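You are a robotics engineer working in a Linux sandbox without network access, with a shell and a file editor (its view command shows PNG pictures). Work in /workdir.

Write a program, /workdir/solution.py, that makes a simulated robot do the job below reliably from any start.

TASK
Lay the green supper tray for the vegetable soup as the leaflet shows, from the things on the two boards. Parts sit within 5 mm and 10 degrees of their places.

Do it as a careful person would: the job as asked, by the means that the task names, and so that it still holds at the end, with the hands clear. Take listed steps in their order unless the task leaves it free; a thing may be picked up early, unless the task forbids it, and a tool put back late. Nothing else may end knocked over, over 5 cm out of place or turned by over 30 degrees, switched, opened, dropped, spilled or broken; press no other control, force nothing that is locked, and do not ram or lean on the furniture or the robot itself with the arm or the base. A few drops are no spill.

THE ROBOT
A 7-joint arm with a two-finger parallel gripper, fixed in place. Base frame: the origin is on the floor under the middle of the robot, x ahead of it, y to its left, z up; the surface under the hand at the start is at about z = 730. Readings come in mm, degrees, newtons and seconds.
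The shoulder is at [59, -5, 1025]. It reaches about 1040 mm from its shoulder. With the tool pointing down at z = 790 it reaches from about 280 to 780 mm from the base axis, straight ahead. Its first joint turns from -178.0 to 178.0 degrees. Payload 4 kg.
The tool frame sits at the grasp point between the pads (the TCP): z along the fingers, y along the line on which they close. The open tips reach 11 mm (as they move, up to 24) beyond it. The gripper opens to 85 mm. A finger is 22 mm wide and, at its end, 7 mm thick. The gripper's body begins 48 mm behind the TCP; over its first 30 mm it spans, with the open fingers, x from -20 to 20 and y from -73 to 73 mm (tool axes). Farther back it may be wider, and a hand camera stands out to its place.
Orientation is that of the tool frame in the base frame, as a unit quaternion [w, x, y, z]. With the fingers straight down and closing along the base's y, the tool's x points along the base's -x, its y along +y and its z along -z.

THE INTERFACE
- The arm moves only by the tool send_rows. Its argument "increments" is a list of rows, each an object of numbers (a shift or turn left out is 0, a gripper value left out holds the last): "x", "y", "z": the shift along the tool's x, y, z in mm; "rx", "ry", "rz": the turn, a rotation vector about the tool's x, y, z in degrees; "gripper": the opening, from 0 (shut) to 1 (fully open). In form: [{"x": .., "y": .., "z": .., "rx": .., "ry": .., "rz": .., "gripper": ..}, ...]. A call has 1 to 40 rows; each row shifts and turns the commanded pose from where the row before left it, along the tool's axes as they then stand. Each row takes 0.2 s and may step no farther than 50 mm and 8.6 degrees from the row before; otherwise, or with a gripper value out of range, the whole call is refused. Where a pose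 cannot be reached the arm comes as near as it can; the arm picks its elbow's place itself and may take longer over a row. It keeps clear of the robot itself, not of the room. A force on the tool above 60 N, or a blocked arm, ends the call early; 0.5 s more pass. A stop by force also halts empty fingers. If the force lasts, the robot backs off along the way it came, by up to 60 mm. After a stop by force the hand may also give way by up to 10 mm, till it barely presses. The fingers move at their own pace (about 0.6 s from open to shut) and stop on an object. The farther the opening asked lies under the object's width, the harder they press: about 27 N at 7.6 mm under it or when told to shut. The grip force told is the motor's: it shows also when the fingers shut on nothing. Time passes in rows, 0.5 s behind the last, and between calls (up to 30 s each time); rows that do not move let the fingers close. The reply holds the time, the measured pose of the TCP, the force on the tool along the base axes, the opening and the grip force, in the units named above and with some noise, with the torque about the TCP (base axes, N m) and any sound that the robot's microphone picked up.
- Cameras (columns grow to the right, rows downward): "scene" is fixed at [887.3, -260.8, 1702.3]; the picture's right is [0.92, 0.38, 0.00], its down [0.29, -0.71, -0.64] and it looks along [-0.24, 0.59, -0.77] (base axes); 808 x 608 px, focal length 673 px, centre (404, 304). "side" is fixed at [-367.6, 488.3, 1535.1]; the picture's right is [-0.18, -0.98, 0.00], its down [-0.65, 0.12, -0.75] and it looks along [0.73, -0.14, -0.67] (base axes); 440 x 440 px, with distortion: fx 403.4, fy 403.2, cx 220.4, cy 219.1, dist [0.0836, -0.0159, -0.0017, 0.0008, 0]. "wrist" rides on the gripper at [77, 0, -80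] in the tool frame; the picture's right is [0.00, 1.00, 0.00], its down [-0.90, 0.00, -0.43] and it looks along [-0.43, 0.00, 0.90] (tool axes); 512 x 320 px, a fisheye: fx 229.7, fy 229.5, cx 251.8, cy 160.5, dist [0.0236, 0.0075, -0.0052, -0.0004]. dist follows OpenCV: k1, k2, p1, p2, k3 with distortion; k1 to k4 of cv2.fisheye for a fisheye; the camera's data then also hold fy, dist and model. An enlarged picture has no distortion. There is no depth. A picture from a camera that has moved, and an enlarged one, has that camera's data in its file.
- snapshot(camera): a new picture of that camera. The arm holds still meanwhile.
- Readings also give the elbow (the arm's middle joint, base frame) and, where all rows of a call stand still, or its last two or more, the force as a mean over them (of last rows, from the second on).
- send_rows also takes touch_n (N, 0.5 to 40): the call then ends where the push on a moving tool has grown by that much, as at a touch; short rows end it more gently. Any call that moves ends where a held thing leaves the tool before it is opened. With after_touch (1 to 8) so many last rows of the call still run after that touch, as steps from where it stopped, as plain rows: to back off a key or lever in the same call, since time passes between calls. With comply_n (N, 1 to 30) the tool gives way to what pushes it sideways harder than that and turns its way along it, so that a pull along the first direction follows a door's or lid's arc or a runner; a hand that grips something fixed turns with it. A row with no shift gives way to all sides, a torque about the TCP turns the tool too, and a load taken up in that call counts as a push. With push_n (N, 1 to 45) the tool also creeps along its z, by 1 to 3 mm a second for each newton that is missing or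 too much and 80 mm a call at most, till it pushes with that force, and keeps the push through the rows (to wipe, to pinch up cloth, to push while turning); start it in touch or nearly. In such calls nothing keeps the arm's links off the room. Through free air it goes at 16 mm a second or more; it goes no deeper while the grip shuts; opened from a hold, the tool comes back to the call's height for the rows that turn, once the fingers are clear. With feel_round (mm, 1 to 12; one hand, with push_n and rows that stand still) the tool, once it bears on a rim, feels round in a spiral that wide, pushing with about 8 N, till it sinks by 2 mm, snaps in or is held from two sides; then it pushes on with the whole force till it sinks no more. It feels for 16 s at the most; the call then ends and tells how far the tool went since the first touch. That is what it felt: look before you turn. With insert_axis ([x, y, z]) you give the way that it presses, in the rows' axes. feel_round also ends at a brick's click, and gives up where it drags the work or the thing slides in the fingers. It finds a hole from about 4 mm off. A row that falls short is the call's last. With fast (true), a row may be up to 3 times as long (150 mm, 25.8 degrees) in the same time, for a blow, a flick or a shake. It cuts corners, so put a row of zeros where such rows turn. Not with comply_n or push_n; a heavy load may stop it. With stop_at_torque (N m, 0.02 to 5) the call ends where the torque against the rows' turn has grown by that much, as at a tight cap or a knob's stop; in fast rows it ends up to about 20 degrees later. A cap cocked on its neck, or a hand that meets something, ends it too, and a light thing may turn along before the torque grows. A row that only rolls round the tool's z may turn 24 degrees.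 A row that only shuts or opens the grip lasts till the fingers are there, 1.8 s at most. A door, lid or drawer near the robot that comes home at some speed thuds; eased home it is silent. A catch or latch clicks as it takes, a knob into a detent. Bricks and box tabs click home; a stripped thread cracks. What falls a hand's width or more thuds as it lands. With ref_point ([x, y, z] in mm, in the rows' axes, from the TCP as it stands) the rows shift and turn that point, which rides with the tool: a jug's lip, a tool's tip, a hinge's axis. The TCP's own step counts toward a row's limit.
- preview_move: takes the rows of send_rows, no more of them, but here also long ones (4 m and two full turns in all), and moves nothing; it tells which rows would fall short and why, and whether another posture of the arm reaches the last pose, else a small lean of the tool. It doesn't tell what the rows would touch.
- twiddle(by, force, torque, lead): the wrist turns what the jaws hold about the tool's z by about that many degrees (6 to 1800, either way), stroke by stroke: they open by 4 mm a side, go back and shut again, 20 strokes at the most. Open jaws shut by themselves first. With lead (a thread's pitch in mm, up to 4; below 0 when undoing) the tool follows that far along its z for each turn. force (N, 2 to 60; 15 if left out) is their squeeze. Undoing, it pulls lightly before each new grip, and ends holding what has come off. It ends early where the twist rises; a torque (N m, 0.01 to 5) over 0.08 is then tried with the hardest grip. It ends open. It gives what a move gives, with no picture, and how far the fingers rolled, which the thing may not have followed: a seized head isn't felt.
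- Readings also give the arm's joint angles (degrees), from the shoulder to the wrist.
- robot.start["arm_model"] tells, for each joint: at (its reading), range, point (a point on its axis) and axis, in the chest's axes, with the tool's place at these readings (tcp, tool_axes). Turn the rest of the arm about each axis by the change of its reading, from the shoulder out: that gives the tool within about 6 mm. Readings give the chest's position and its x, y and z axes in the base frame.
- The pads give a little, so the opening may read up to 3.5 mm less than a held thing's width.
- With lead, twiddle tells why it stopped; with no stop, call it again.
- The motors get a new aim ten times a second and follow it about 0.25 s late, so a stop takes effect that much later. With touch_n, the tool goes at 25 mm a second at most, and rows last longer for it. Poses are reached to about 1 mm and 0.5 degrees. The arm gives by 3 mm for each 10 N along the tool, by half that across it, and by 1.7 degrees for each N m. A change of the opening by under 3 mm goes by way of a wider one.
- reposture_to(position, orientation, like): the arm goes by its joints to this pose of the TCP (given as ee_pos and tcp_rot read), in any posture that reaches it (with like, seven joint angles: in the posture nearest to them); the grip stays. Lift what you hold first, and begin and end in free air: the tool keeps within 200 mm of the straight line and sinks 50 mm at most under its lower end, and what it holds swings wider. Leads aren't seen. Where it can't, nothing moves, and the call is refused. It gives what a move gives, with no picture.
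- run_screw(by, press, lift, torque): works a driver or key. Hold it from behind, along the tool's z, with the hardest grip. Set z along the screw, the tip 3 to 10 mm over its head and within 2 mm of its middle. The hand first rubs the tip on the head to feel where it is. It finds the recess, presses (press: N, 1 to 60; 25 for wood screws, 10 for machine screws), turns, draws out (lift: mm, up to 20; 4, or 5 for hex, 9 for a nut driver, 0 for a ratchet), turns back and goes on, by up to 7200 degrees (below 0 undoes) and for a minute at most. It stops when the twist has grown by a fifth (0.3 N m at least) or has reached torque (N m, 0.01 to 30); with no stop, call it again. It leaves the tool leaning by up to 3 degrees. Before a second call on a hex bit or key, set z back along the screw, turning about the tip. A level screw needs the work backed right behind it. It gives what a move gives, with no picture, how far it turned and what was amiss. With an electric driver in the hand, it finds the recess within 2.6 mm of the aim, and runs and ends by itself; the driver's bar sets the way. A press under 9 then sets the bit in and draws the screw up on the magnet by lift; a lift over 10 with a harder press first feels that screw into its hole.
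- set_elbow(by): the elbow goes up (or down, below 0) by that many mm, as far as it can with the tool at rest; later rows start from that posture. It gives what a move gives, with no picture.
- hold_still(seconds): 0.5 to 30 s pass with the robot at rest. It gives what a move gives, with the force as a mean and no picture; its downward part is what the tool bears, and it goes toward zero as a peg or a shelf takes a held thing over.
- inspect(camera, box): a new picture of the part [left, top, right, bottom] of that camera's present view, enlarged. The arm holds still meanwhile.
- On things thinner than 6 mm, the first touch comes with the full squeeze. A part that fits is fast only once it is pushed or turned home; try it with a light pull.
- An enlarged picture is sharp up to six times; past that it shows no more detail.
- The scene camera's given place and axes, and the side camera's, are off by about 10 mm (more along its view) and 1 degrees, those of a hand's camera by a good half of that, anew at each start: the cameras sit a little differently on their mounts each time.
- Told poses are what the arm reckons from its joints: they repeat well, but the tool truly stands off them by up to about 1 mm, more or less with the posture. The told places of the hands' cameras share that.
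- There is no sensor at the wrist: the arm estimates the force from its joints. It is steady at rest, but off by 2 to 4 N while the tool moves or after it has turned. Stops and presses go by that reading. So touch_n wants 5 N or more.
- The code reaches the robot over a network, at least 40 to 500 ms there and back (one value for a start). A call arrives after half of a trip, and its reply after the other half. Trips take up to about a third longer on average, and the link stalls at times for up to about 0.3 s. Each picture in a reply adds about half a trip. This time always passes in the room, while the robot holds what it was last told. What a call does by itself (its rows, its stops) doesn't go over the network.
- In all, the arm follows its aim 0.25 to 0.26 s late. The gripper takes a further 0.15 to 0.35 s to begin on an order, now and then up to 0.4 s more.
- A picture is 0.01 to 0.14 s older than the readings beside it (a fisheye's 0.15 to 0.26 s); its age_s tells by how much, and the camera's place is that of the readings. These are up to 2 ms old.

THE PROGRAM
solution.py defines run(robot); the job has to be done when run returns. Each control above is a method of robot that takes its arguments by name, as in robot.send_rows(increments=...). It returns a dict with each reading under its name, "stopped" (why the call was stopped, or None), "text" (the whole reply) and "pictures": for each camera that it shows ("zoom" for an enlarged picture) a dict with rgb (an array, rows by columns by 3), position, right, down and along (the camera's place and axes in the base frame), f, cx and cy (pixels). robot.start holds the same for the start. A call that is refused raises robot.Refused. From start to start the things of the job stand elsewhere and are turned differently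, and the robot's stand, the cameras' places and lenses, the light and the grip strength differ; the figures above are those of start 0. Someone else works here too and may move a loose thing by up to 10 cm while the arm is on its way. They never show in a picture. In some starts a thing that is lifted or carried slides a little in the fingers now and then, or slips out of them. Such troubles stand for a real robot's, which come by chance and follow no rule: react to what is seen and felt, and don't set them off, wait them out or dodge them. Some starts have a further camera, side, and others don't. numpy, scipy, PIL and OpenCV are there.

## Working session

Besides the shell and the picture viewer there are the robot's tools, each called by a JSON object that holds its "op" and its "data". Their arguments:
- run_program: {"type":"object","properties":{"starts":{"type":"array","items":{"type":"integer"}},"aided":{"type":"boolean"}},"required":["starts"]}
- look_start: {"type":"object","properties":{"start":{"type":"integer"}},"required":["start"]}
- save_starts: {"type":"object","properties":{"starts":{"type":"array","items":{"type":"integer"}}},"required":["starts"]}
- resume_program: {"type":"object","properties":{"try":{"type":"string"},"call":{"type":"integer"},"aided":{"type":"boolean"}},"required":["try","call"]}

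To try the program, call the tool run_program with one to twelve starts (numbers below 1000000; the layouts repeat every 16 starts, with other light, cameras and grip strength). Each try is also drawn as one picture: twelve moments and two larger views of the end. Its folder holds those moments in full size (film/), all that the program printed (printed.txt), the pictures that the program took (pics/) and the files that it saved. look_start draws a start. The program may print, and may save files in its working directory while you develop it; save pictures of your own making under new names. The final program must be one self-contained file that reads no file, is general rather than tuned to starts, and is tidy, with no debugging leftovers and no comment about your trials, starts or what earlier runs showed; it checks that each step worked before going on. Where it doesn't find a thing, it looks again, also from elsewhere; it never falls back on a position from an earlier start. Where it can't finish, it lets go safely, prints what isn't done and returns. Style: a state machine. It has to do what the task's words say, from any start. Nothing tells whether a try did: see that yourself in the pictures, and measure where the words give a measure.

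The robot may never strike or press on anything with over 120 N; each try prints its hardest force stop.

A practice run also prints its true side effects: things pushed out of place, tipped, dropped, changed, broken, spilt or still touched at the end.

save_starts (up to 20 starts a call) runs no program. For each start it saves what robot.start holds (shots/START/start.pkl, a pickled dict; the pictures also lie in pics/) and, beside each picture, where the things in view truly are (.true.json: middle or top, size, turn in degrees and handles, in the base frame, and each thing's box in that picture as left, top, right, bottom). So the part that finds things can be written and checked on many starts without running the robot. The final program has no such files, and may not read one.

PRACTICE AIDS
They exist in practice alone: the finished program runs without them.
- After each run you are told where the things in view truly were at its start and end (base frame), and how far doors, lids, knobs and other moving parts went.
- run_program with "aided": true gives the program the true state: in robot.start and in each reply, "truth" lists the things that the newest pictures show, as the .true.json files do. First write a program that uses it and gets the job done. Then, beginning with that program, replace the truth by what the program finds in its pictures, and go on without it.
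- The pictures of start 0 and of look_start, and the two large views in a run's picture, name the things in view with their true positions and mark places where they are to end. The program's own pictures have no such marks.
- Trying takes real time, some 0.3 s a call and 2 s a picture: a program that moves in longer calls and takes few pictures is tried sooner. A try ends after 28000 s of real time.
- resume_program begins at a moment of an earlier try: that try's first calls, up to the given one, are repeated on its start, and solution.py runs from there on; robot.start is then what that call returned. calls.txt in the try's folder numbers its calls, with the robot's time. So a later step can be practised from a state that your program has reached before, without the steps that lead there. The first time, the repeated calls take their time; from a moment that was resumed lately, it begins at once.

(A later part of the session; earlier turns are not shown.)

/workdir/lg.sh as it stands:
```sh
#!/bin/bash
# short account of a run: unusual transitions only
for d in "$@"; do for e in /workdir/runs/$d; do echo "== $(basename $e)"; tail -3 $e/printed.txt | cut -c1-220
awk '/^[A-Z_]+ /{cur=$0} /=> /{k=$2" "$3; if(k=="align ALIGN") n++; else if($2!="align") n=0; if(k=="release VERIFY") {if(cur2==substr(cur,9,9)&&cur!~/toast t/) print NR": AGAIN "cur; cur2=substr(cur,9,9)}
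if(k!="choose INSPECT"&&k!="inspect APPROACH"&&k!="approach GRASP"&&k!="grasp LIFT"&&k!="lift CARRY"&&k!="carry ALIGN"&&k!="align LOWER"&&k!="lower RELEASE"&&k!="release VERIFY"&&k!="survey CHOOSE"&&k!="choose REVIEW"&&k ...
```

{"op": "run_program", "data": {"starts": [33,34,35,37,38,40], "aided": true}}

```text
start 33: the program ran to its end; ended at 515 s after 414 calls; force stops 0; side effects: none; picture: runs/015_start33/film.png
truly, at the start (base frame, mm): green supper tray middle [469.0, -70.0, 738.0], turned -91.0 degrees; cruet block middle [568.0, -379.0, 752.0], turned -88.0 degrees; olive oil cruet middle [692.0, -251.0, 788.0], turned 132.0 degrees; salt pot middle [671.0, -416.0, 760.0], turned -116.0 degrees; pepper pot middle [393.0, -309.0, 769.0], turned 60.0 degrees; almond oil cruet middle [494.0, -384.0, 797.0], turned 59.0 degrees; yellow saucer middle [576.0, 406.0, 749.0], turned 4.0 degrees; yellow bowl middle [639.0, 248.0, 757.0], turned -177.0 degrees; toast rack middle [461.0, 217.0, 754.0], turned -153.0 degrees; toast half middle [416.0, -486.0, 768.0], turned -88.0 degrees; toast half middle [452.0, -485.0, 768.0], turned -88.0 degrees; toast half middle [488.0, -484.0, 768.0], turned -88.0 degrees; yellow spoon middle [406.0, 359.0, 750.0], turned -87.0 degrees; soup spoon middle [745.0, 42.0, 768.0], turned -93.0 degrees; soup bowl middle [744.0, 69.0, 758.0], turned -90.0 degrees; bread slice middle [762.0, -93.0, 769.0]
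truly, at the end (base frame, mm): green supper tray middle [469.0, -70.0, 738.0], turned -91.0 degrees; cruet block middle [537.0, -72.0, 747.0], turned -90.0 degrees; olive oil cruet middle [538.0, 1.0, 798.0], turned 160.0 degrees; salt pot middle [537.0, -48.0, 770.0], turned -39.0 degrees; pepper pot middle [537.0, -96.0, 770.0], turned 88.0 degrees; almond oil cruet middle [536.0, -144.0, 798.0], turned 87.0 degrees; yellow saucer middle [439.0, 15.0, 744.0], turned 1.0 degrees; yellow bowl middle [439.0, 15.0, 765.0], turned 141.0 degrees; toast rack middle [437.0, -168.0, 749.0], turned -91.0 degrees; toast half middle [462.0, -166.0, 769.0], turned -91.0 degrees; toast half middle [411.0, -166.0, 769.0], turned -91.0 degrees; toast half middle [438.0, -167.0, 769.0], turned -91.0 degrees; yellow spoon middle [432.0, -83.0, 745.0], turned 179.0 degrees; bread slice middle [762.0, -93.0, 769.0]; bread plate middle [745.0, -84.0, 749.0], turned -90.0 degrees; bread slice middle [773.0, -127.0, 759.0]
The tray is laid.
real 680 {'survey': 1, 'inspect': 12, 'grasp': 12, 'release': 12, 'review': 1}

start 34: the program ran to its end; ended at 559 s after 413 calls; force stops 0; side effects: none; picture: runs/015_start34/film.png
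truly, at the start (base frame, mm): green supper tray middle [547.0, -86.0, 738.0], turned -84.0 degrees; cruet block middle [657.0, -430.0, 751.0], turned -162.0 degrees; olive oil cruet middle [478.0, -390.0, 797.0], turned 35.0 degrees; salt pot middle [740.0, -302.0, 760.0], turned 69.0 degrees; pepper pot middle [682.0, -313.0, 760.0], turned -8.0 degrees; almond oil cruet middle [473.0, -606.0, 788.0], turned 129.0 degrees; yellow saucer middle [600.0, 382.0, 749.0], turned -3.0 degrees; yellow bowl middle [630.0, 210.0, 766.0], turned 128.0 degrees; toast rack middle [482.0, 174.0, 754.0], turned -169.0 degrees; toast half middle [457.0, -498.0, 768.0], turned -90.0 degrees; toast half middle [493.0, -498.0, 768.0], turned -90.0 degrees; toast half middle [529.0, -498.0, 768.0], turned -90.0 degrees; yellow spoon middle [468.0, 318.0, 750.0], turned -76.0 degrees; beech board middle [549.0, 280.0, 734.0], turned -76.0 degrees
truly, at the end (base frame, mm): green supper tray middle [547.0, -86.0, 738.0], turned -84.0 degrees; cruet block middle [615.0, -79.0, 747.0], turned -84.0 degrees; olive oil cruet middle [608.0, -7.0, 798.0], turned 81.0 degrees; salt pot middle [614.0, -55.0, 770.0], turned 125.0 degrees; pepper pot middle [617.0, -104.0, 770.0], turned 8.0 degrees; almond oil cruet middle [623.0, -153.0, 798.0], turned -176.0 degrees; yellow saucer middle [510.0, -7.0, 744.0], turned 13.0 degrees; yellow bowl middle [511.0, -7.0, 765.0], turned 94.0 degrees; toast rack middle [527.0, -186.0, 749.0], turned 95.0 degrees; toast half middle [527.0, -185.0, 769.0], turned -84.0 degrees; toast half middle [500.0, -188.0, 769.0], turned -85.0 degrees; toast half middle [551.0, -184.0, 769.0], turned -85.0 degrees; yellow spoon middle [512.0, -103.0, 745.0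], turned -174.0 degrees; bread slice middle [811.0, -143.0, 769.0]; bread plate middle [795.0, -135.0, 749.0], turned -90.0 degrees; bread slice middle [818.0, -103.0, 760.0]
The tray is laid.
real 697 {'survey': 1, 'inspect': 12, 'grasp': 12, 'release': 12, 'review': 1}

start 35: the program ran to its end; ended at 304 s after 224 calls; force stops 0; side effects: none; picture: runs/015_start35/film.png
truly, at the start (base frame, mm): green supper tray middle [453.0, 407.0, 738.0], turned -43.0 degrees; cruet block middle [712.0, 224.0, 752.0], turned -45.0 degrees; olive oil cruet middle [561.0, 139.0, 797.0], turned -157.0 degrees; salt pot middle [582.0, 60.0, 760.0], turned -179.0 degrees; pepper pot middle [612.0, 217.0, 769.0], turned -75.0 degrees; almond oil cruet middle [757.0, 442.0, 788.0], turned 148.0 degrees; yellow saucer middle [192.0, 725.0, 749.0], turned -159.0 degrees; yellow bowl middle [396.0, 690.0, 757.0], turned -46.0 degrees; toast rack middle [195.0, 517.0, 754.0], turned -22.0 degrees; toast half middle [675.0, 42.0, 768.0], turned -45.0 degrees; toast half middle [701.0, 67.0, 768.0], turned -45.0 degrees; toast half middle [726.0, 93.0, 768.0], turned -45.0 degrees; yellow spoon middle [130.0, 620.0, 750.0], turned -46.0 degrees; beech board middle [680.0, 157.0, 742.0], turned -45.0 degrees
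truly, at the end (base frame, mm): green supper tray middle [453.0, 407.0, 738.0], turned -43.0 degrees; cruet block middle [499.0, 457.0, 747.0], turned -43.0 degrees; olive oil cruet middle [561.0, 139.0, 797.0], turned -157.0 degrees; salt pot middle [481.0, 474.0, 770.0], turned -136.0 degrees; pepper pot middle [631.0, 158.0, 769.0], turned -64.0 degrees; almond oil cruet middle [757.0, 442.0, 788.0], turned 148.0 degrees; yellow saucer middle [192.0, 725.0, 749.0], turned -159.0 degrees; yellow bowl middle [396.0, 690.0, 757.0], turned -46.0 degrees; toast rack middle [195.0, 517.0, 754.0], turned -22.0 degrees; toast half middle [675.0, 42.0, 768.0], turned -45.0 degrees; toast half middle [701.0, 67.0, 768.0], turned -45.0 degrees; toast half middle [726.0, 93.0, 768.0], turned -45.0 degrees; yellow spoon middle [130.0, 620.0, 750.0], turned -46.0 degrees; tumbler middle [198.0, 933.0, 776.0], turned -45.0 degrees; tumbler middle [318.0, 884.0, 776.0], turned -45.0 degrees; beech board middle [219.0, 629.0, 734.0], turned -46.0 degrees
Not done, as the pepper pot was not found: pepper pot, olive oil cruet, almond oil cruet, saucer, bowl, toast rack, toast, toast, toast, spoon.
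real 441 {'survey': 1, 'inspect': 9, 'grasp': 2, 'release': 2, 'search': 6}

start 37: the program ran to its end; ended at 803 s after 695 calls; force stops 0; side effects: none; picture: runs/015_start37/film.png
truly, at the start (base frame, mm): green supper tray middle [363.0, 311.0, 738.0], turned -43.0 degrees; cruet block middle [622.0, 141.0, 752.0], turned -46.0 degrees; olive oil cruet middle [674.0, 339.0, 788.0], turned -43.0 degrees; salt pot middle [719.0, 281.0, 760.0], turned 149.0 degrees; pepper pot middle [739.0, 213.0, 760.0], turned 164.0 degrees; almond oil cruet middle [498.0, 162.0, 797.0], turned 122.0 degrees; yellow saucer middle [146.0, 684.0, 749.0], turned 120.0 degrees; yellow bowl middle [258.0, 574.0, 766.0], turned -66.0 degrees; toast rack middle [144.0, 476.0, 754.0], turned 45.0 degrees; toast half middle [583.0, -41.0, 768.0], turned -46.0 degrees; toast half middle [609.0, -15.0, 768.0], turned -46.0 degrees; toast half middle [634.0, 10.0, 768.0], turned -46.0 degrees; yellow spoon middle [50.0, 567.0, 750.0], turned -45.0 degrees; beech board middle [139.0, 577.0, 734.0], turned -45.0 degrees
truly, at the end (base frame, mm): green supper tray middle [363.0, 311.0, 738.0], turned -43.0 degrees; cruet block middle [409.0, 359.0, 747.0], turned -43.0 degrees; olive oil cruet middle [356.0, 410.0, 798.0], turned 21.0 degrees; salt pot middle [393.0, 375.0, 770.0], turned -145.0 degrees; pepper pot middle [427.0, 344.0, 770.0], turned -150.0 degrees; almond oil cruet middle [463.0, 309.0, 798.0], turned 136.0 degrees; yellow saucer middle [282.0, 347.0, 744.0], turned 144.0 degrees; yellow bowl middle [283.0, 347.0, 765.0], turned -92.0 degrees; toast rack middle [413.0, 221.0, 749.0], turned -44.0 degrees; toast half middle [394.0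, 203.0, 769.0], turned -45.0 degrees; toast half middle [412.0, 220.0, 769.0], turned -44.0 degrees; toast half middle [429.0, 239.0, 769.0], turned -43.0 degrees; yellow spoon middle [348.0, 274.0, 745.0], turned -133.0 degrees; bread plate middle [587.0, 467.0, 749.0], turned -45.0 degrees; bread slice middle [604.0, 473.0, 769.0]; soup spoon middle [496.0, 557.0, 768.0], turned -48.0 degrees
The tray is laid.
real 1116 {'survey': 1, 'inspect': 21, 'grasp': 21, 'release': 21, 'review': 2}

start 38: the program ran to its end; ended at 719 s after 654 calls; force stops 0; side effects: none; picture: runs/015_start38/film.png
truly, at the start (base frame, mm): green supper tray middle [482.0, 279.0, 738.0], turned -43.0 degrees; cruet block middle [745.0, 122.0, 752.0], turned -45.0 degrees; olive oil cruet middle [793.0, 302.0, 788.0], turned 5.0 degrees; salt pot middle [634.0, 65.0, 769.0], turned 15.0 degrees; pepper pot middle [611.0, -20.0, 760.0], turned -15.0 degrees; almond oil cruet middle [839.0, -86.0, 788.0], turned 46.0 degrees; yellow saucer middle [206.0, 658.0, 749.0], turned -32.0 degrees; yellow bowl middle [405.0, 603.0, 757.0], turned -165.0 degrees; toast rack middle [219.0, 418.0, 754.0], turned 136.0 degrees; toast half middle [708.0, -60.0, 768.0], turned -45.0 degrees; toast half middle [734.0, -35.0, 768.0], turned -45.0 degrees; toast half middle [759.0, -10.0, 768.0], turned -45.0 degrees; yellow spoon middle [150.0, 515.0, 750.0], turned -52.0 degrees; soup spoon middle [603.0, 522.0, 768.0], turned -48.0 degrees; bread slice middle [710.0, 438.0, 769.0]; bread plate middle [693.0, 432.0, 749.0], turned -45.0 degrees
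truly, at the end (base frame, mm): green supper tray middle [482.0, 279.0, 738.0], turned -43.0 degrees; cruet block middle [529.0, 329.0, 747.0], turned -43.0 degrees; olive oil cruet middle [476.0, 379.0, 798.0], turned 56.0 degrees; salt pot middle [511.0, 344.0, 770.0], turned 46.0 degrees; pepper pot middle [547.0, 312.0, 770.0], turned 16.0 degrees; almond oil cruet middle [583.0, 278.0, 798.0], turned 108.0 degrees; yellow saucer middle [401.0, 314.0, 744.0], turned -11.0 degrees; yellow bowl middle [401.0, 314.0, 765.0], turned 155.0 degrees; toast rack middle [531.0, 190.0, 749.0], turned 137.0 degrees; toast half middle [548.0, 208.0, 769.0], turned -43.0 degrees; toast half middle [514.0, 172.0, 769.0], turned -43.0 degrees; toast half middle [530.0, 190.0, 769.0], turned -44.0 degrees; yellow spoon middle [465.0, 244.0, 745.0], turned -133.0 degrees; bread slice middle [710.0, 438.0, 769.0]; bread plate middle [693.0, 432.0, 749.0], turned -45.0 degrees; bread slice middle [686.0, 470.0, 760.0]
The tray is laid.
real 1016 {'survey': 1, 'inspect': 20, 'grasp': 20, 'release': 20, 'review': 1}

start 40: the program ran to its end; ended at 621 s after 427 calls; force stops 0; side effects: none; picture: runs/015_start40/film.png
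truly, at the start (base frame, mm): green supper tray middle [420.0, 305.0, 738.0], turned -45.0 degrees; cruet block middle [731.0, 205.0, 743.0], turned -27.0 degrees; olive oil cruet middle [540.0, 17.0, 797.0], turned -2.0 degrees; salt pot middle [626.0, 157.0, 769.0], turned 83.0 degrees; pepper pot middle [605.0, -94.0, 760.0], turned -19.0 degrees; almond oil cruet middle [624.0, 67.0, 797.0], turned -90.0 degrees; yellow saucer middle [154.0, 627.0, 749.0], turned 153.0 degrees; yellow bowl middle [243.0, 501.0, 766.0], turned -42.0 degrees; toast rack middle [178.0, 379.0, 754.0], turned -12.0 degrees; toast half middle [640.0, -64.0, 768.0], turned -45.0 degrees; toast half middle [665.0, -39.0, 768.0], turned -45.0 degrees; toast half middle [691.0, -13.0, 768.0], turned -45.0 degrees; yellow spoon middle [72.0, 507.0, 750.0], turned -42.0 degrees; beech board middle [645.0, 51.0, 742.0], turned -45.0 degrees; bread slice middle [639.0, 438.0, 769.0]; bread plate middle [622.0, 432.0, 749.0], turned -45.0 degrees
truly, at the end (base frame, mm): green supper tray middle [420.0, 305.0, 738.0], turned -45.0 degrees; cruet block middle [468.0, 353.0, 747.0], turned -45.0 degrees; olive oil cruet middle [416.0, 404.0, 798.0], turned 48.0 degrees; salt pot middle [452.0, 370.0, 770.0], turned 112.0 degrees; pepper pot middle [486.0, 336.0, 770.0], turned 31.0 degrees; almond oil cruet middle [521.0, 302.0, 798.0], turned -60.0 degrees; yellow saucer middle [339.0, 342.0, 744.0], turned 113.0 degrees; yellow bowl middle [338.0, 341.0, 765.0], turned -63.0 degrees; toast rack middle [467.0, 214.0, 749.0], turned -45.0 degrees; toast half middle [465.0, 215.0, 769.0], turned -45.0 degrees; toast half middle [448.0, 196.0, 769.0], turned -46.0 degrees; toast half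 middle [484.0, 232.0, 769.0], turned -45.0 degrees; yellow spoon middle [404.0, 269.0, 745.0], turned -135.0 degrees; bread slice middle [639.0, 438.0, 769.0]; bread plate middle [622.0, 432.0, 749.0], turned -45.0 degrees; bread slice middle [616.0, 470.0, 760.0]
The tray is laid.
real 777 {'survey': 1, 'inspect': 13, 'grasp': 13, 'release': 12, 'put_back': 1, 'review': 1}
```

```bash
cd /workdir && ls && df -h . | tail -1 && ./lg.sh '015_*'
```

```text
__pycache__
a.py
b.sh
build.sh
cal_test.py
col1.py
det1.py
det2.py
det3.py
det4.py
dev.py
dv.py
exp
hand_meas.py
hold_eval.py
lg.sh
mont.py
off.py
pics
plan.py
plan1.py
runs
sf1.py
sf2.py
sf3.py
shapefit.py
shots
solution.py
src
start0
sub.py
tr.py
viz
/dev/vda        252G  3.8G   78G   5% /
== 015_start33
The tray is laid.
real 680 {'survey': 1, 'inspect': 12, 'grasp': 12, 'release': 12, 'review': 1}
6: SURVEY  t0.0     UNWIND from [123.0, -42.7, 85.0, 95.4, 42.6, 89.3, 139.7]
1083: REVIEW spoon t508.4 => review END cpu 2.3 [0.9 0.3] [0.5 0.3] [0.7 0.2] [0.5 0.2] [1.4 0.1] [1.6 0.2] [1.  0.2] [0.9 0.2] [2.  0.2] [1.2 0.5] [0.8 0.3] [1.5 0.1] 
== 015_start34
The tray is laid.
real 697 {'survey': 1, 'inspect': 12, 'grasp': 12, 'release': 12, 'review': 1}
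1088: REVIEW spoon t550.3 => review END cpu 2.6 [0.7 0.3] [1.1 0.1] [1.2 0.3] [0.3 0.1] [0.4 0.1] [1.8 0.2] [1.  0.2] [0.5 0.2] [0.8 0.4] [1.  1.1] [0.9 0.4] [1.2 0.4] 
== 015_start35
Not done, as the pepper pot was not found: pepper pot, olive oil cruet, almond oil cruet, saucer, bowl, toast rack, toast, toast, toast, spoon.
real 441 {'survey': 1, 'inspect': 9, 'grasp': 2, 'release': 2, 'search': 6}
236: APPROACH pepper pot t118.1 => approach INSPECT cpu 0.1  TRUE err [-17.8  58.7   1.4] yaw 0.0 tilt 0
244: INSPECT pepper pot t122.1 => inspect SEARCH cpu 1.0  TRUE err [-17.8  58.7   1.4] yaw 0.0 tilt 0
292: INSPECT pepper pot t157.3 => inspect SEARCH cpu 1.0  TRUE err [ 1.  -0.5  0.7] yaw 0.0 tilt 0
336: INSPECT pepper pot t200.7 => inspect SEARCH cpu 2.8  TRUE err [-514.3  805.7   -2.8] yaw 0.0 tilt 0
358: INSPECT pepper pot t218.1 => inspect SEARCH cpu 6.8  TRUE err [-383.   991.4  -31.9] yaw -0.0 tilt 0
379: INSPECT pepper pot t239.9 => inspect SEARCH cpu 6.7  TRUE err [-384.8  974.7  -23.9] yaw 0.0 tilt 0
422: INSPECT pepper pot t294.0 => inspect SEARCH cpu 3.3  TRUE err [-519.8  815.8    8. ] yaw -0.0 tilt 0
424: SEARCH pepper pot t301.3 => search GIVE_UP cpu 0.0  
427: GIVE_UP pepper pot t301.3 => give_up END cpu 0.0  
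== 015_start37
The tray is laid.
real 1116 {'survey': 1, 'inspect': 21, 'grasp': 21, 'release': 21, 'review': 2}
1072: REVIEW spoon t469.1 => review CHOOSE cpu 2.2 [ 5.4 11.1] [ 3.8 11.2] [ 4.8 11.1] [ 8.1 10.9] [ 6.7 11.1] [0.9 0.3] [0.7 0.1] [1.  0.3] [1.  0.5] [1.9 1.5] [1.1 0.3] [1.5 0.6] 
1624: LOWER pepper pot t715.0 => lower ALIGN cpu 0.0  
1886: REVIEW almond oil cruet t797.1 => review END cpu 2.7 [1.  0.6] [1.1 0.4] [1.  0.3] [1.3 0.3] [1.1 0.3] [0.8 0.2] [0.5 0.1] [1.3 0.1] [0.4 0.5] [1.2 1.5] [1.3 0.2] [1.1 0.5] 
== 015_start38
The tray is laid.
real 1016 {'survey': 1, 'inspect': 20, 'grasp': 20, 'release': 20, 'review': 1}
591: AGAIN RELEASE saucer t276.5
1176: LOWER toast t504.5 => lower ALIGN cpu 0.0  
1745: REVIEW spoon t712.0 => review END cpu 2.0 [2.  0.5] [1.2 0.4] [1.1 0.3] [1.  0.4] [1.3 0.5] [2.2 0.6] [0.7 0.2] [0.6 0.7] [0.7 0.3] [0.3 0.7] [0.8 0.9] [1.1 0.9] 
== 015_start40
The tray is laid.
real 777 {'survey': 1, 'inspect': 13, 'grasp': 13, 'release': 12, 'put_back': 1, 'review': 1}
1000: ALIGN spoon t560.0 => align PUT_BACK cpu 0.4 hold change [-0.4 -0.6 -1.7] [-0.1  0.8 -0.1] support TRUE err [0.3 0.2 0.1] yaw 0.2 tilt 0 TRUE err [-1.6 -1.1  4.3] yaw 0.4 tilt 23
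1006: PUT_BACK spoon t560.0 => put_back INSPECT cpu 0.1  
1122: REVIEW spoon t611.2 => review END cpu 2.4 [0.5 0.5] [0.6 0.2] [0.8 0.1] [1.2 0.2] [0.6 0.1] [1.6 0.2] [1.3 0.2] [2.2 0.2] [0.6 0.1] [0.7 1.1] [0.9 0.2] [1.4 0.2] 
```

```bash
cd /workdir && wc -l src/* && cat src/j_job.py
```

```text
  107 src/a_base.py
  145 src/b_shape.py
  229 src/c_view.py
  199 src/d_fit.py
  172 src/e_models.py
  204 src/f_table.py
  128 src/g_arm.py
   54 src/h_eyes.py
  101 src/i_plan.py
  351 src/j_job.py
 1690 total
# ---------------------------------------------------------------- the job

TABLE_HEIGHT = 730.0
TRIES = 8
GOOD, ALLOWED = (3.0, 6.0), (4.5, 9.0)
SNUG, SLID = (0.8, 0.5, 0.8, 0.5, 0.6, 0.4), (6.0, 0.8, 6.0, 1.0, 10.0, 1.0)
NUDGES = np.array([(0, 0, 0), (0, 0, 0), (1.4, 0, 0), (-1.4, 0, 0), (0, 1.4, 0), (0, -1.4, 0)])

# Place on the strip, distance, azimuth and slant of the view, and the wrist's roll.
SURVEY_STOPS = [((0, 0), 400, 90, 10, 115), ((360, 40), 400, 0, 25, 70), ((360, 40), 400, 110, 28, 0),
                ((360, 40), 380, 200, 12, -50), ((0, 0), 260, 180, 30, -110), ((-370, 30), 380, 180, 25, -60),
                ((-370, 30), 380, 60, 20, 30)]

State = enum.Enum("State", "SURVEY CHOOSE SEARCH INSPECT APPROACH GRASP LIFT CARRY ALIGN LOWER RELEASE VERIFY "
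                           "PUT_BACK LOST REVIEW GIVE_UP END")


class Job:
    """The state machine: each state is a method that does one step, checks it and names the next state."""

    def __init__(self, robot):
        self.robot = robot
        self.arm = Arm(robot)
        self.eyes = Eyes(robot, self.arm)
        self.table = Table(TABLE_HEIGHT)
        self.tries = collections.Counter()
        self.failed_grips = collections.defaultdict(list)
        self.first_places = {}
        self.part = self.sought = self.plan = self.gripped = self.held = self.origin = None
        self.views, self.trouble = [], ""

    def run(self):
        state = State.SURVEY
        while state is not State.END:
            try:
                state = getattr(self, state.name.lower())()
            except self.robot.Refused as refusal:
                state = State.END if state is State.GIVE_UP else self.fail(f"a call was refused ({refusal})")
            if state is not State.END and self.lost_hold():
                state = State.LOST
        undone = [part.name for part in self.table.parts if not part.laid]
        print(f"Not done, as {self.trouble}: {', '.join(undone)}." if undone else "The tray is laid.")

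    # ---- helpers

    def fail(self, trouble):
        self.trouble = trouble
        return State.GIVE_UP

    def seek(self, thing):
        self.sought = thing
        return State.SEARCH

    def may_try(self, *step, most=TRIES):
        self.tries[step] += 1
        return self.tries[step] <= most

    def lost_hold(self):
        """Lets a held part's pose follow the tool; returns whether the fingers have lost it."""
        if self.held is None:
            return False
        self.part.pose = self.arm.tool @ self.held
        return self.arm.gap < 1.2 or "left the tool" in (self.arm.reading["stopped"] or "")

    def pass_over(self, goal, gap=None):
        """Goes over everything on the way until the tool is above a pose; returns whether it got there."""
        for _ in range(3):
            if self.held is None and self.table.strip is not None and self.arm.is_wound():
                self.arm.rise_to(self.table.z + 300)
                self.arm.unwind(apply(self.table.strip, (0, -50, 300)))
            poses = route(self.arm, self.table, goal, self.part if self.held is not None else None)
            self.arm.follow(poses, gap)
            if self.lost_hold() or self.arm.reading["stopped"]:
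                return False
            self.arm.raise_elbow()
            if self.arm.is_at(poses[-1], within=8):
                return True
        return False

    def travel(self, goal, gap):
        """Takes the empty hand to a pose from above; returns whether it got there."""
        if not self.pass_over(goal, gap):
            return False
        return self.arm.is_at(goal, within=8) or not self.arm.move(goal, step=25)

    def visit(self, target, distance, direction=-UP, roll=None):
        """Takes the open hand to where its camera sees a target."""
        roll = np.clip(self.arm.roll, -100, 100) if roll is None else roll
        self.travel(self.eyes.vantage(self.table, target, distance, direction, roll), FULL_GAP)

    def sweep(self, stops, radius):
        """Views from the hand at each stop, and from the fixed cameras whenever the arm leaves them a better sight."""
        views, least_blocked = [], collections.defaultdict(lambda: 0.45)
        side = -1 if self.arm.roll * stops[0][-1] < 0 else 1
        targets = {place: apply(self.table.strip, (*place, 0)) for place, *_ in stops}
        for place, distance, azimuth, slant, roll in stops:
            direction = self.table.strip[:3, :3] @ heading(azimuth) * np.tan(np.radians(slant)) - UP
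            self.visit(targets[place], distance, direction, side * roll)
            views += self.eyes.zoom(self.eyes.wrist, targets[place], radius)
            for camera in self.eyes.fixed:
                for spot, target in targets.items():
                    blocked = self.eyes.blocked(camera, target, radius)
                    if blocked < least_blocked[camera, spot] - 0.15:
                        least_blocked[camera, spot] = blocked
                        views += self.eyes.zoom(camera, target, 0.9 * radius)
        return views

    def withdraw(self, gap):
        """Opens the fingers and draws them back the way they came."""
        self.held = None
        self.arm.set_gap(gap)
        self.arm.move(self.arm.aim @ frame((0, 0, -self.plan.grip.run_up)), step=10)

    def goal_tool(self, height=0.0):
        """The tool's pose that brings the held part to a height above its goal, nudged where it has missed."""
        nudge = NUDGES[self.tries["miss", self.part] % len(NUDGES)]
        return raised(self.part.goal @ self.plan.turn @ inverse(self.held) @ frame(nudge), height)

    def measure_hold(self, views):
        """Finds how the part lies in the fingers, as gripped or slid; returns whether the views show it there."""
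        tool, part = self.arm.tool, self.part
        pads = tool @ frame((0, 0, tip_reach(self.plan.grip.width) - 8))
        expected = tool @ self.gripped
        best = self.table.fit(part, expected, views, SNUG, pads)
        shifts = [np.eye(4)]
        if best.merit < 1.5 * SURE:
            downhill = -UP @ tool[:3, :3] * (1, 0, 1)
            shifts += [frame(15 * downhill), frame(turn=(0, -25, 0)), frame(turn=(0, 25, 0))]
        for shift in shifts:
            other = self.table.fit(part, pads @ shift @ inverse(pads) @ expected, views, SLID, pads)
            if other.merit > max(1.2 * best.merit, FAINT):
                best, self.gripped = other, inverse(tool) @ other.pose
        if best.merit > FAINT:
            self.held, part.pose = inverse(tool) @ best.pose, best.pose
        return best.merit > FAINT

    def judge(self):
        """Notes which parts sit in their places; one that is newly set down has less of the tolerance to use."""
        for part in self.table.parts:
            limits = ALLOWED if part.laid or self.tries["release", part] > 1 else GOOD
            part.laid = bool((np.array(part.offset_between(part.pose, part.seat)) < limits).all())

    # ---- states

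    def survey(self):
        """Finds the tray, corrects the cameras on the cloth, and finds everything on the boards."""
        if not self.may_try("survey", most=4):
            return self.fail("the tray was not found")
        if self.tries["survey", ] > 1:
            outlook = (45, -45, 0)[self.tries["survey", ] - 2]
            self.arm.rise_to(self.table.z + 300)
            self.arm.unwind(400 * heading(outlook) + (self.table.z + 300) * UP)
        if not self.table.spot_tray(self.eyes.glance()):
            return State.SURVEY
        views = self.sweep(SURVEY_STOPS, 270)
        height, scatter = calibrate(views, self.table.strip[:3, 3], TABLE_HEIGHT)
        if scatter > 0.6:
            return State.SURVEY
        self.table.z = height
        return State.CHOOSE if self.table.take_stock(views) else State.SURVEY

    def choose(self):
        """Picks the first part of the leaflet that is not in its place; whatever stands on it is set aside first."""
        for part in self.table.parts:
            if part.pose is None:
                return self.seek(part)
            self.first_places.setdefault(part, part.pose)
        self.judge()
        due = next((part for part in self.table.parts if not part.laid), None)
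        if not due:
            return State.REVIEW
        self.part = [due, *self.table.riders(due)][-1]
        self.part.aside = None if self.part is due else self.first_places[self.part]
        return State.INSPECT

    def search(self):
        """Looks for a thing from several sides round its last place, and then over the whole strip."""
        thing = self.sought
        if not self.may_try("search", thing, most=5):
            return self.fail(f"the {thing.name} was not found")
        areas = [(SURVEY_STOPS, self.table.strip @ flat(0, 50), (640, 280))]
        if thing.pose is not None:
            place = tuple(apply(inverse(self.table.strip), thing.centre)[:2])
            turn = 50 * self.tries["search", thing]
            stops = [(place, 340, turn + 120 * k, 22, 70 - 70 * k) for k in range(3)]
            areas.insert(0, (stops, flat(*thing.centre[:2], self.table.z), (190, 190)))
        for stops, region, half in areas:
            views = self.sweep(stops, 230)
            sighting = self.table.search(thing, views, region, half, fallen=True)
            if sighting.merit > (SURE if stops is not SURVEY_STOPS else FAINT):
                self.table.put(thing, sighting.pose)
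                self.table.watch(views, thing.centre, 250, thing)
                self.sought = None
                return State.CHOOSE
        return State.SEARCH

    def inspect(self):
        """Looks at the part and its neighbours from above, and plans the grip."""
        part, table = self.part, self.table
        if not self.may_try("inspect", part):
            return self.fail(f"the {part.name} could not be put in its place")
        before = part.centre
        tool = part.pose @ choose_grip(self.arm, table, part, self.failed_grips[part]).grip.pose
        self.visit(before, 280, tool[:3, :3] @ SIGHT, self.arm.posture(tool).roll)
        self.views = self.eyes.look(before, 170)
        if not table.track(part, self.views):
            return self.seek(part)
        table.watch(self.views, part.centre, 220, part)
        if np.linalg.norm(part.centre - before) > 40:
            return State.INSPECT
        self.plan = choose_grip(self.arm, table, part, self.failed_grips[part])
        return State.APPROACH if self.plan.cost < HOPELESS else self.seek(part)

    def approach(self):
        """Brings the open fingers before the part and makes sure from close by that it is still there."""
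        part, grip = self.part, self.plan.grip
        if not self.travel(part.pose @ grip.pose @ frame((0, 0, -grip.run_up)), grip.opening):
            self.failed_grips[part].append(part.pose @ grip.pose)
            return State.INSPECT
        views = self.eyes.zoom(self.eyes.wrist, part.centre, part.solid.radius + 25)
        glimpse = self.table.fit(part, part.pose, views, SHIFTED)
        if glimpse.merit < FAINT or part.offset_between(glimpse.pose, part.pose)[0] > 6:
            return State.INSPECT
        self.table.put(part, self.table.fit_resting(part, part.pose, views + self.views, LOOSE).pose)
        return State.GRASP

    def grasp(self):
        """Goes in gently, shuts the fingers and checks that they hold the part's width."""
        part, grip = self.part, self.plan.grip
        self.origin = part.pose @ grip.pose
        if not self.arm.settle(self.origin @ frame((0, 0, -grip.run_up)), within=0.9):
            self.arm.move(self.origin, step=5, touch_n=8)
        if self.arm.is_at(self.origin):
            self.arm.set_gap(0)
            if max(grip.width - 5, 1.5) < self.arm.gap < grip.width + 5:
                self.gripped = self.held = inverse(grip.hanging)
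                return State.LIFT
        self.failed_grips[part].append(self.origin)
        self.withdraw(grip.opening)
        return State.INSPECT

    def lift(self):
        """Lifts the part a little and looks whether it hangs in the fingers as it should."""
        part, grip = self.part, self.plan.grip
        if self.arm.move(raised(self.arm.aim, part.sunk + CLEARANCE), step=8) or self.lost_hold():
            return State.PUT_BACK
        if not self.measure_hold(self.eyes.look(part.centre, part.solid.radius + 40)):
            return State.PUT_BACK
        slid = part.offset_between(self.held, inverse(grip.hanging))[0] > 10
        return State.PUT_BACK if slid and self.may_try("grip anew", part, most=2) else State.CARRY

    def carry(self):
        """Takes the part to above its goal."""
        return State.ALIGN if self.pass_over(self.goal_tool(self.part.sunk + HOVER)) else State.PUT_BACK

    def align(self):
        """Measures the held part and what it is to stand on in the same pictures, and lines them up."""
        part, grip, table = self.part, self.plan.grip, self.table
        on_tray = part.support is table.tray
        between = (part.centre + apply(part.goal, part.solid.centre)) / 2
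        views = self.eyes.look(between, (170 if on_tray else 85) + abs(part.centre - between)[2])
        if not self.may_try("align", part, most=4 * TRIES) or not self.measure_hold(views):
            return State.PUT_BACK
        if part.aside is None and table.is_gone(part.support, views, slack=3 if on_tray else 0):
            self.sought = part.support
            return State.PUT_BACK
        relief = table.relief(part.goal[:3, 3], 300, 1.5, part)
        if hindrance(self.arm, table, relief, self.goal_tool()[None], grip.release, grip.run_up)[0] > HOPELESS:
            return State.PUT_BACK
        hover = self.goal_tool(part.sunk + HOVER)
        height = max(self.arm.tool[2, 3] - hover[2, 3], 0)
        distance, angle = difference(self.arm.tool, raised(hover, height))
        if distance > 25:
            return State.CARRY
        if height > 4:
            if not self.arm.move(raised(hover, height)) and self.arm.move(hover, step=5, touch_n=8):
                self.arm.move(raised(self.arm.aim, HOVER), step=8)
            return State.ALIGN
        return State.ALIGN if self.arm.settle(hover) or distance > 7 or angle > 6 else State.LOWER

    def lower(self):
        """Sets the part down by touch, and checks by the height that it has gone in."""
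        self.arm.move(self.goal_tool(-6), step=3, touch_n=6)
        if self.arm.tool[2, 3] - self.goal_tool()[2, 3] < 6:
            return State.RELEASE
        self.arm.move(self.goal_tool(self.part.sunk + HOVER), step=8)
        self.tries["miss", self.part] += 1
        return State.ALIGN if self.tries["miss", self.part] % 4 else State.PUT_BACK

    def release(self):
        part = self.part
        self.tries["release", part] += 1
        self.tries["miss", part] = 0
        self.withdraw(self.plan.grip.release)
        part.pose = part.nearest_turn(part.pose, part.goal)
        return State.VERIFY

    def verify(self):
        """Measures the part against what it stands on, that against the tray, and looks over the other parts."""
        chain, table = [self.part], self.table
        while chain[0].support and self.part.aside is None:
            chain.insert(0, chain[0].support)
        self.visit(chain[0].centre, 320)
        views = self.eyes.look(chain[0].centre, 200)
        for thing in chain:
            if not table.track(thing, views):
                return self.seek(thing)
        table.watch(views, chain[0].centre, 170, *chain)
        return State.CHOOSE

    def put_back(self):
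        """Sets the part down by touch where it was taken from."""
        over = raised(self.origin, self.part.sunk + CLEARANCE)
        if not self.arm.is_at(over, within=8):
            self.pass_over(over)
        if not self.lost_hold():
            self.arm.move(raised(self.arm.aim, self.origin[2, 3] - 6 - self.arm.aim[2, 3]), step=4, touch_n=7)
        if self.lost_hold():
            return State.LOST
        if not self.may_try("same grip", self.part, most=1):
            self.failed_grips[self.part].append(self.origin)
        self.withdraw(self.plan.grip.opening)
        return State.SEARCH if self.sought else State.INSPECT

    def lost(self):
        """Lifts the empty fingers clear of a part that has slipped out of them."""
        self.held = None
        self.arm.move(raised(self.arm.aim, 40), step=15)
        return self.seek(self.part)

    def review(self):
        """Looks over the finished tray from two sides, with the hand clear of it."""
        place = tuple(apply(inverse(self.table.strip), self.table.tray.centre)[:2])
        views = self.sweep([(place, 330, 90, 20, 40), (place, 330, 200, 20, -40)], 210)
        for thing in (self.table.tray, *self.table.parts):
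            if not self.table.track(thing, views):
                thing.laid = False
                return self.seek(thing)
        self.judge()
        return State.END if all(part.laid for part in self.table.parts) else State.CHOOSE

    def give_up(self):
        """Leaves nothing in the fingers, and lifts the hand clear."""
        if self.held is not None:
            self.put_back()
        self.arm.rise_to(self.table.z + 250)
        return State.END


def run(robot):
    Job(robot).run()
```

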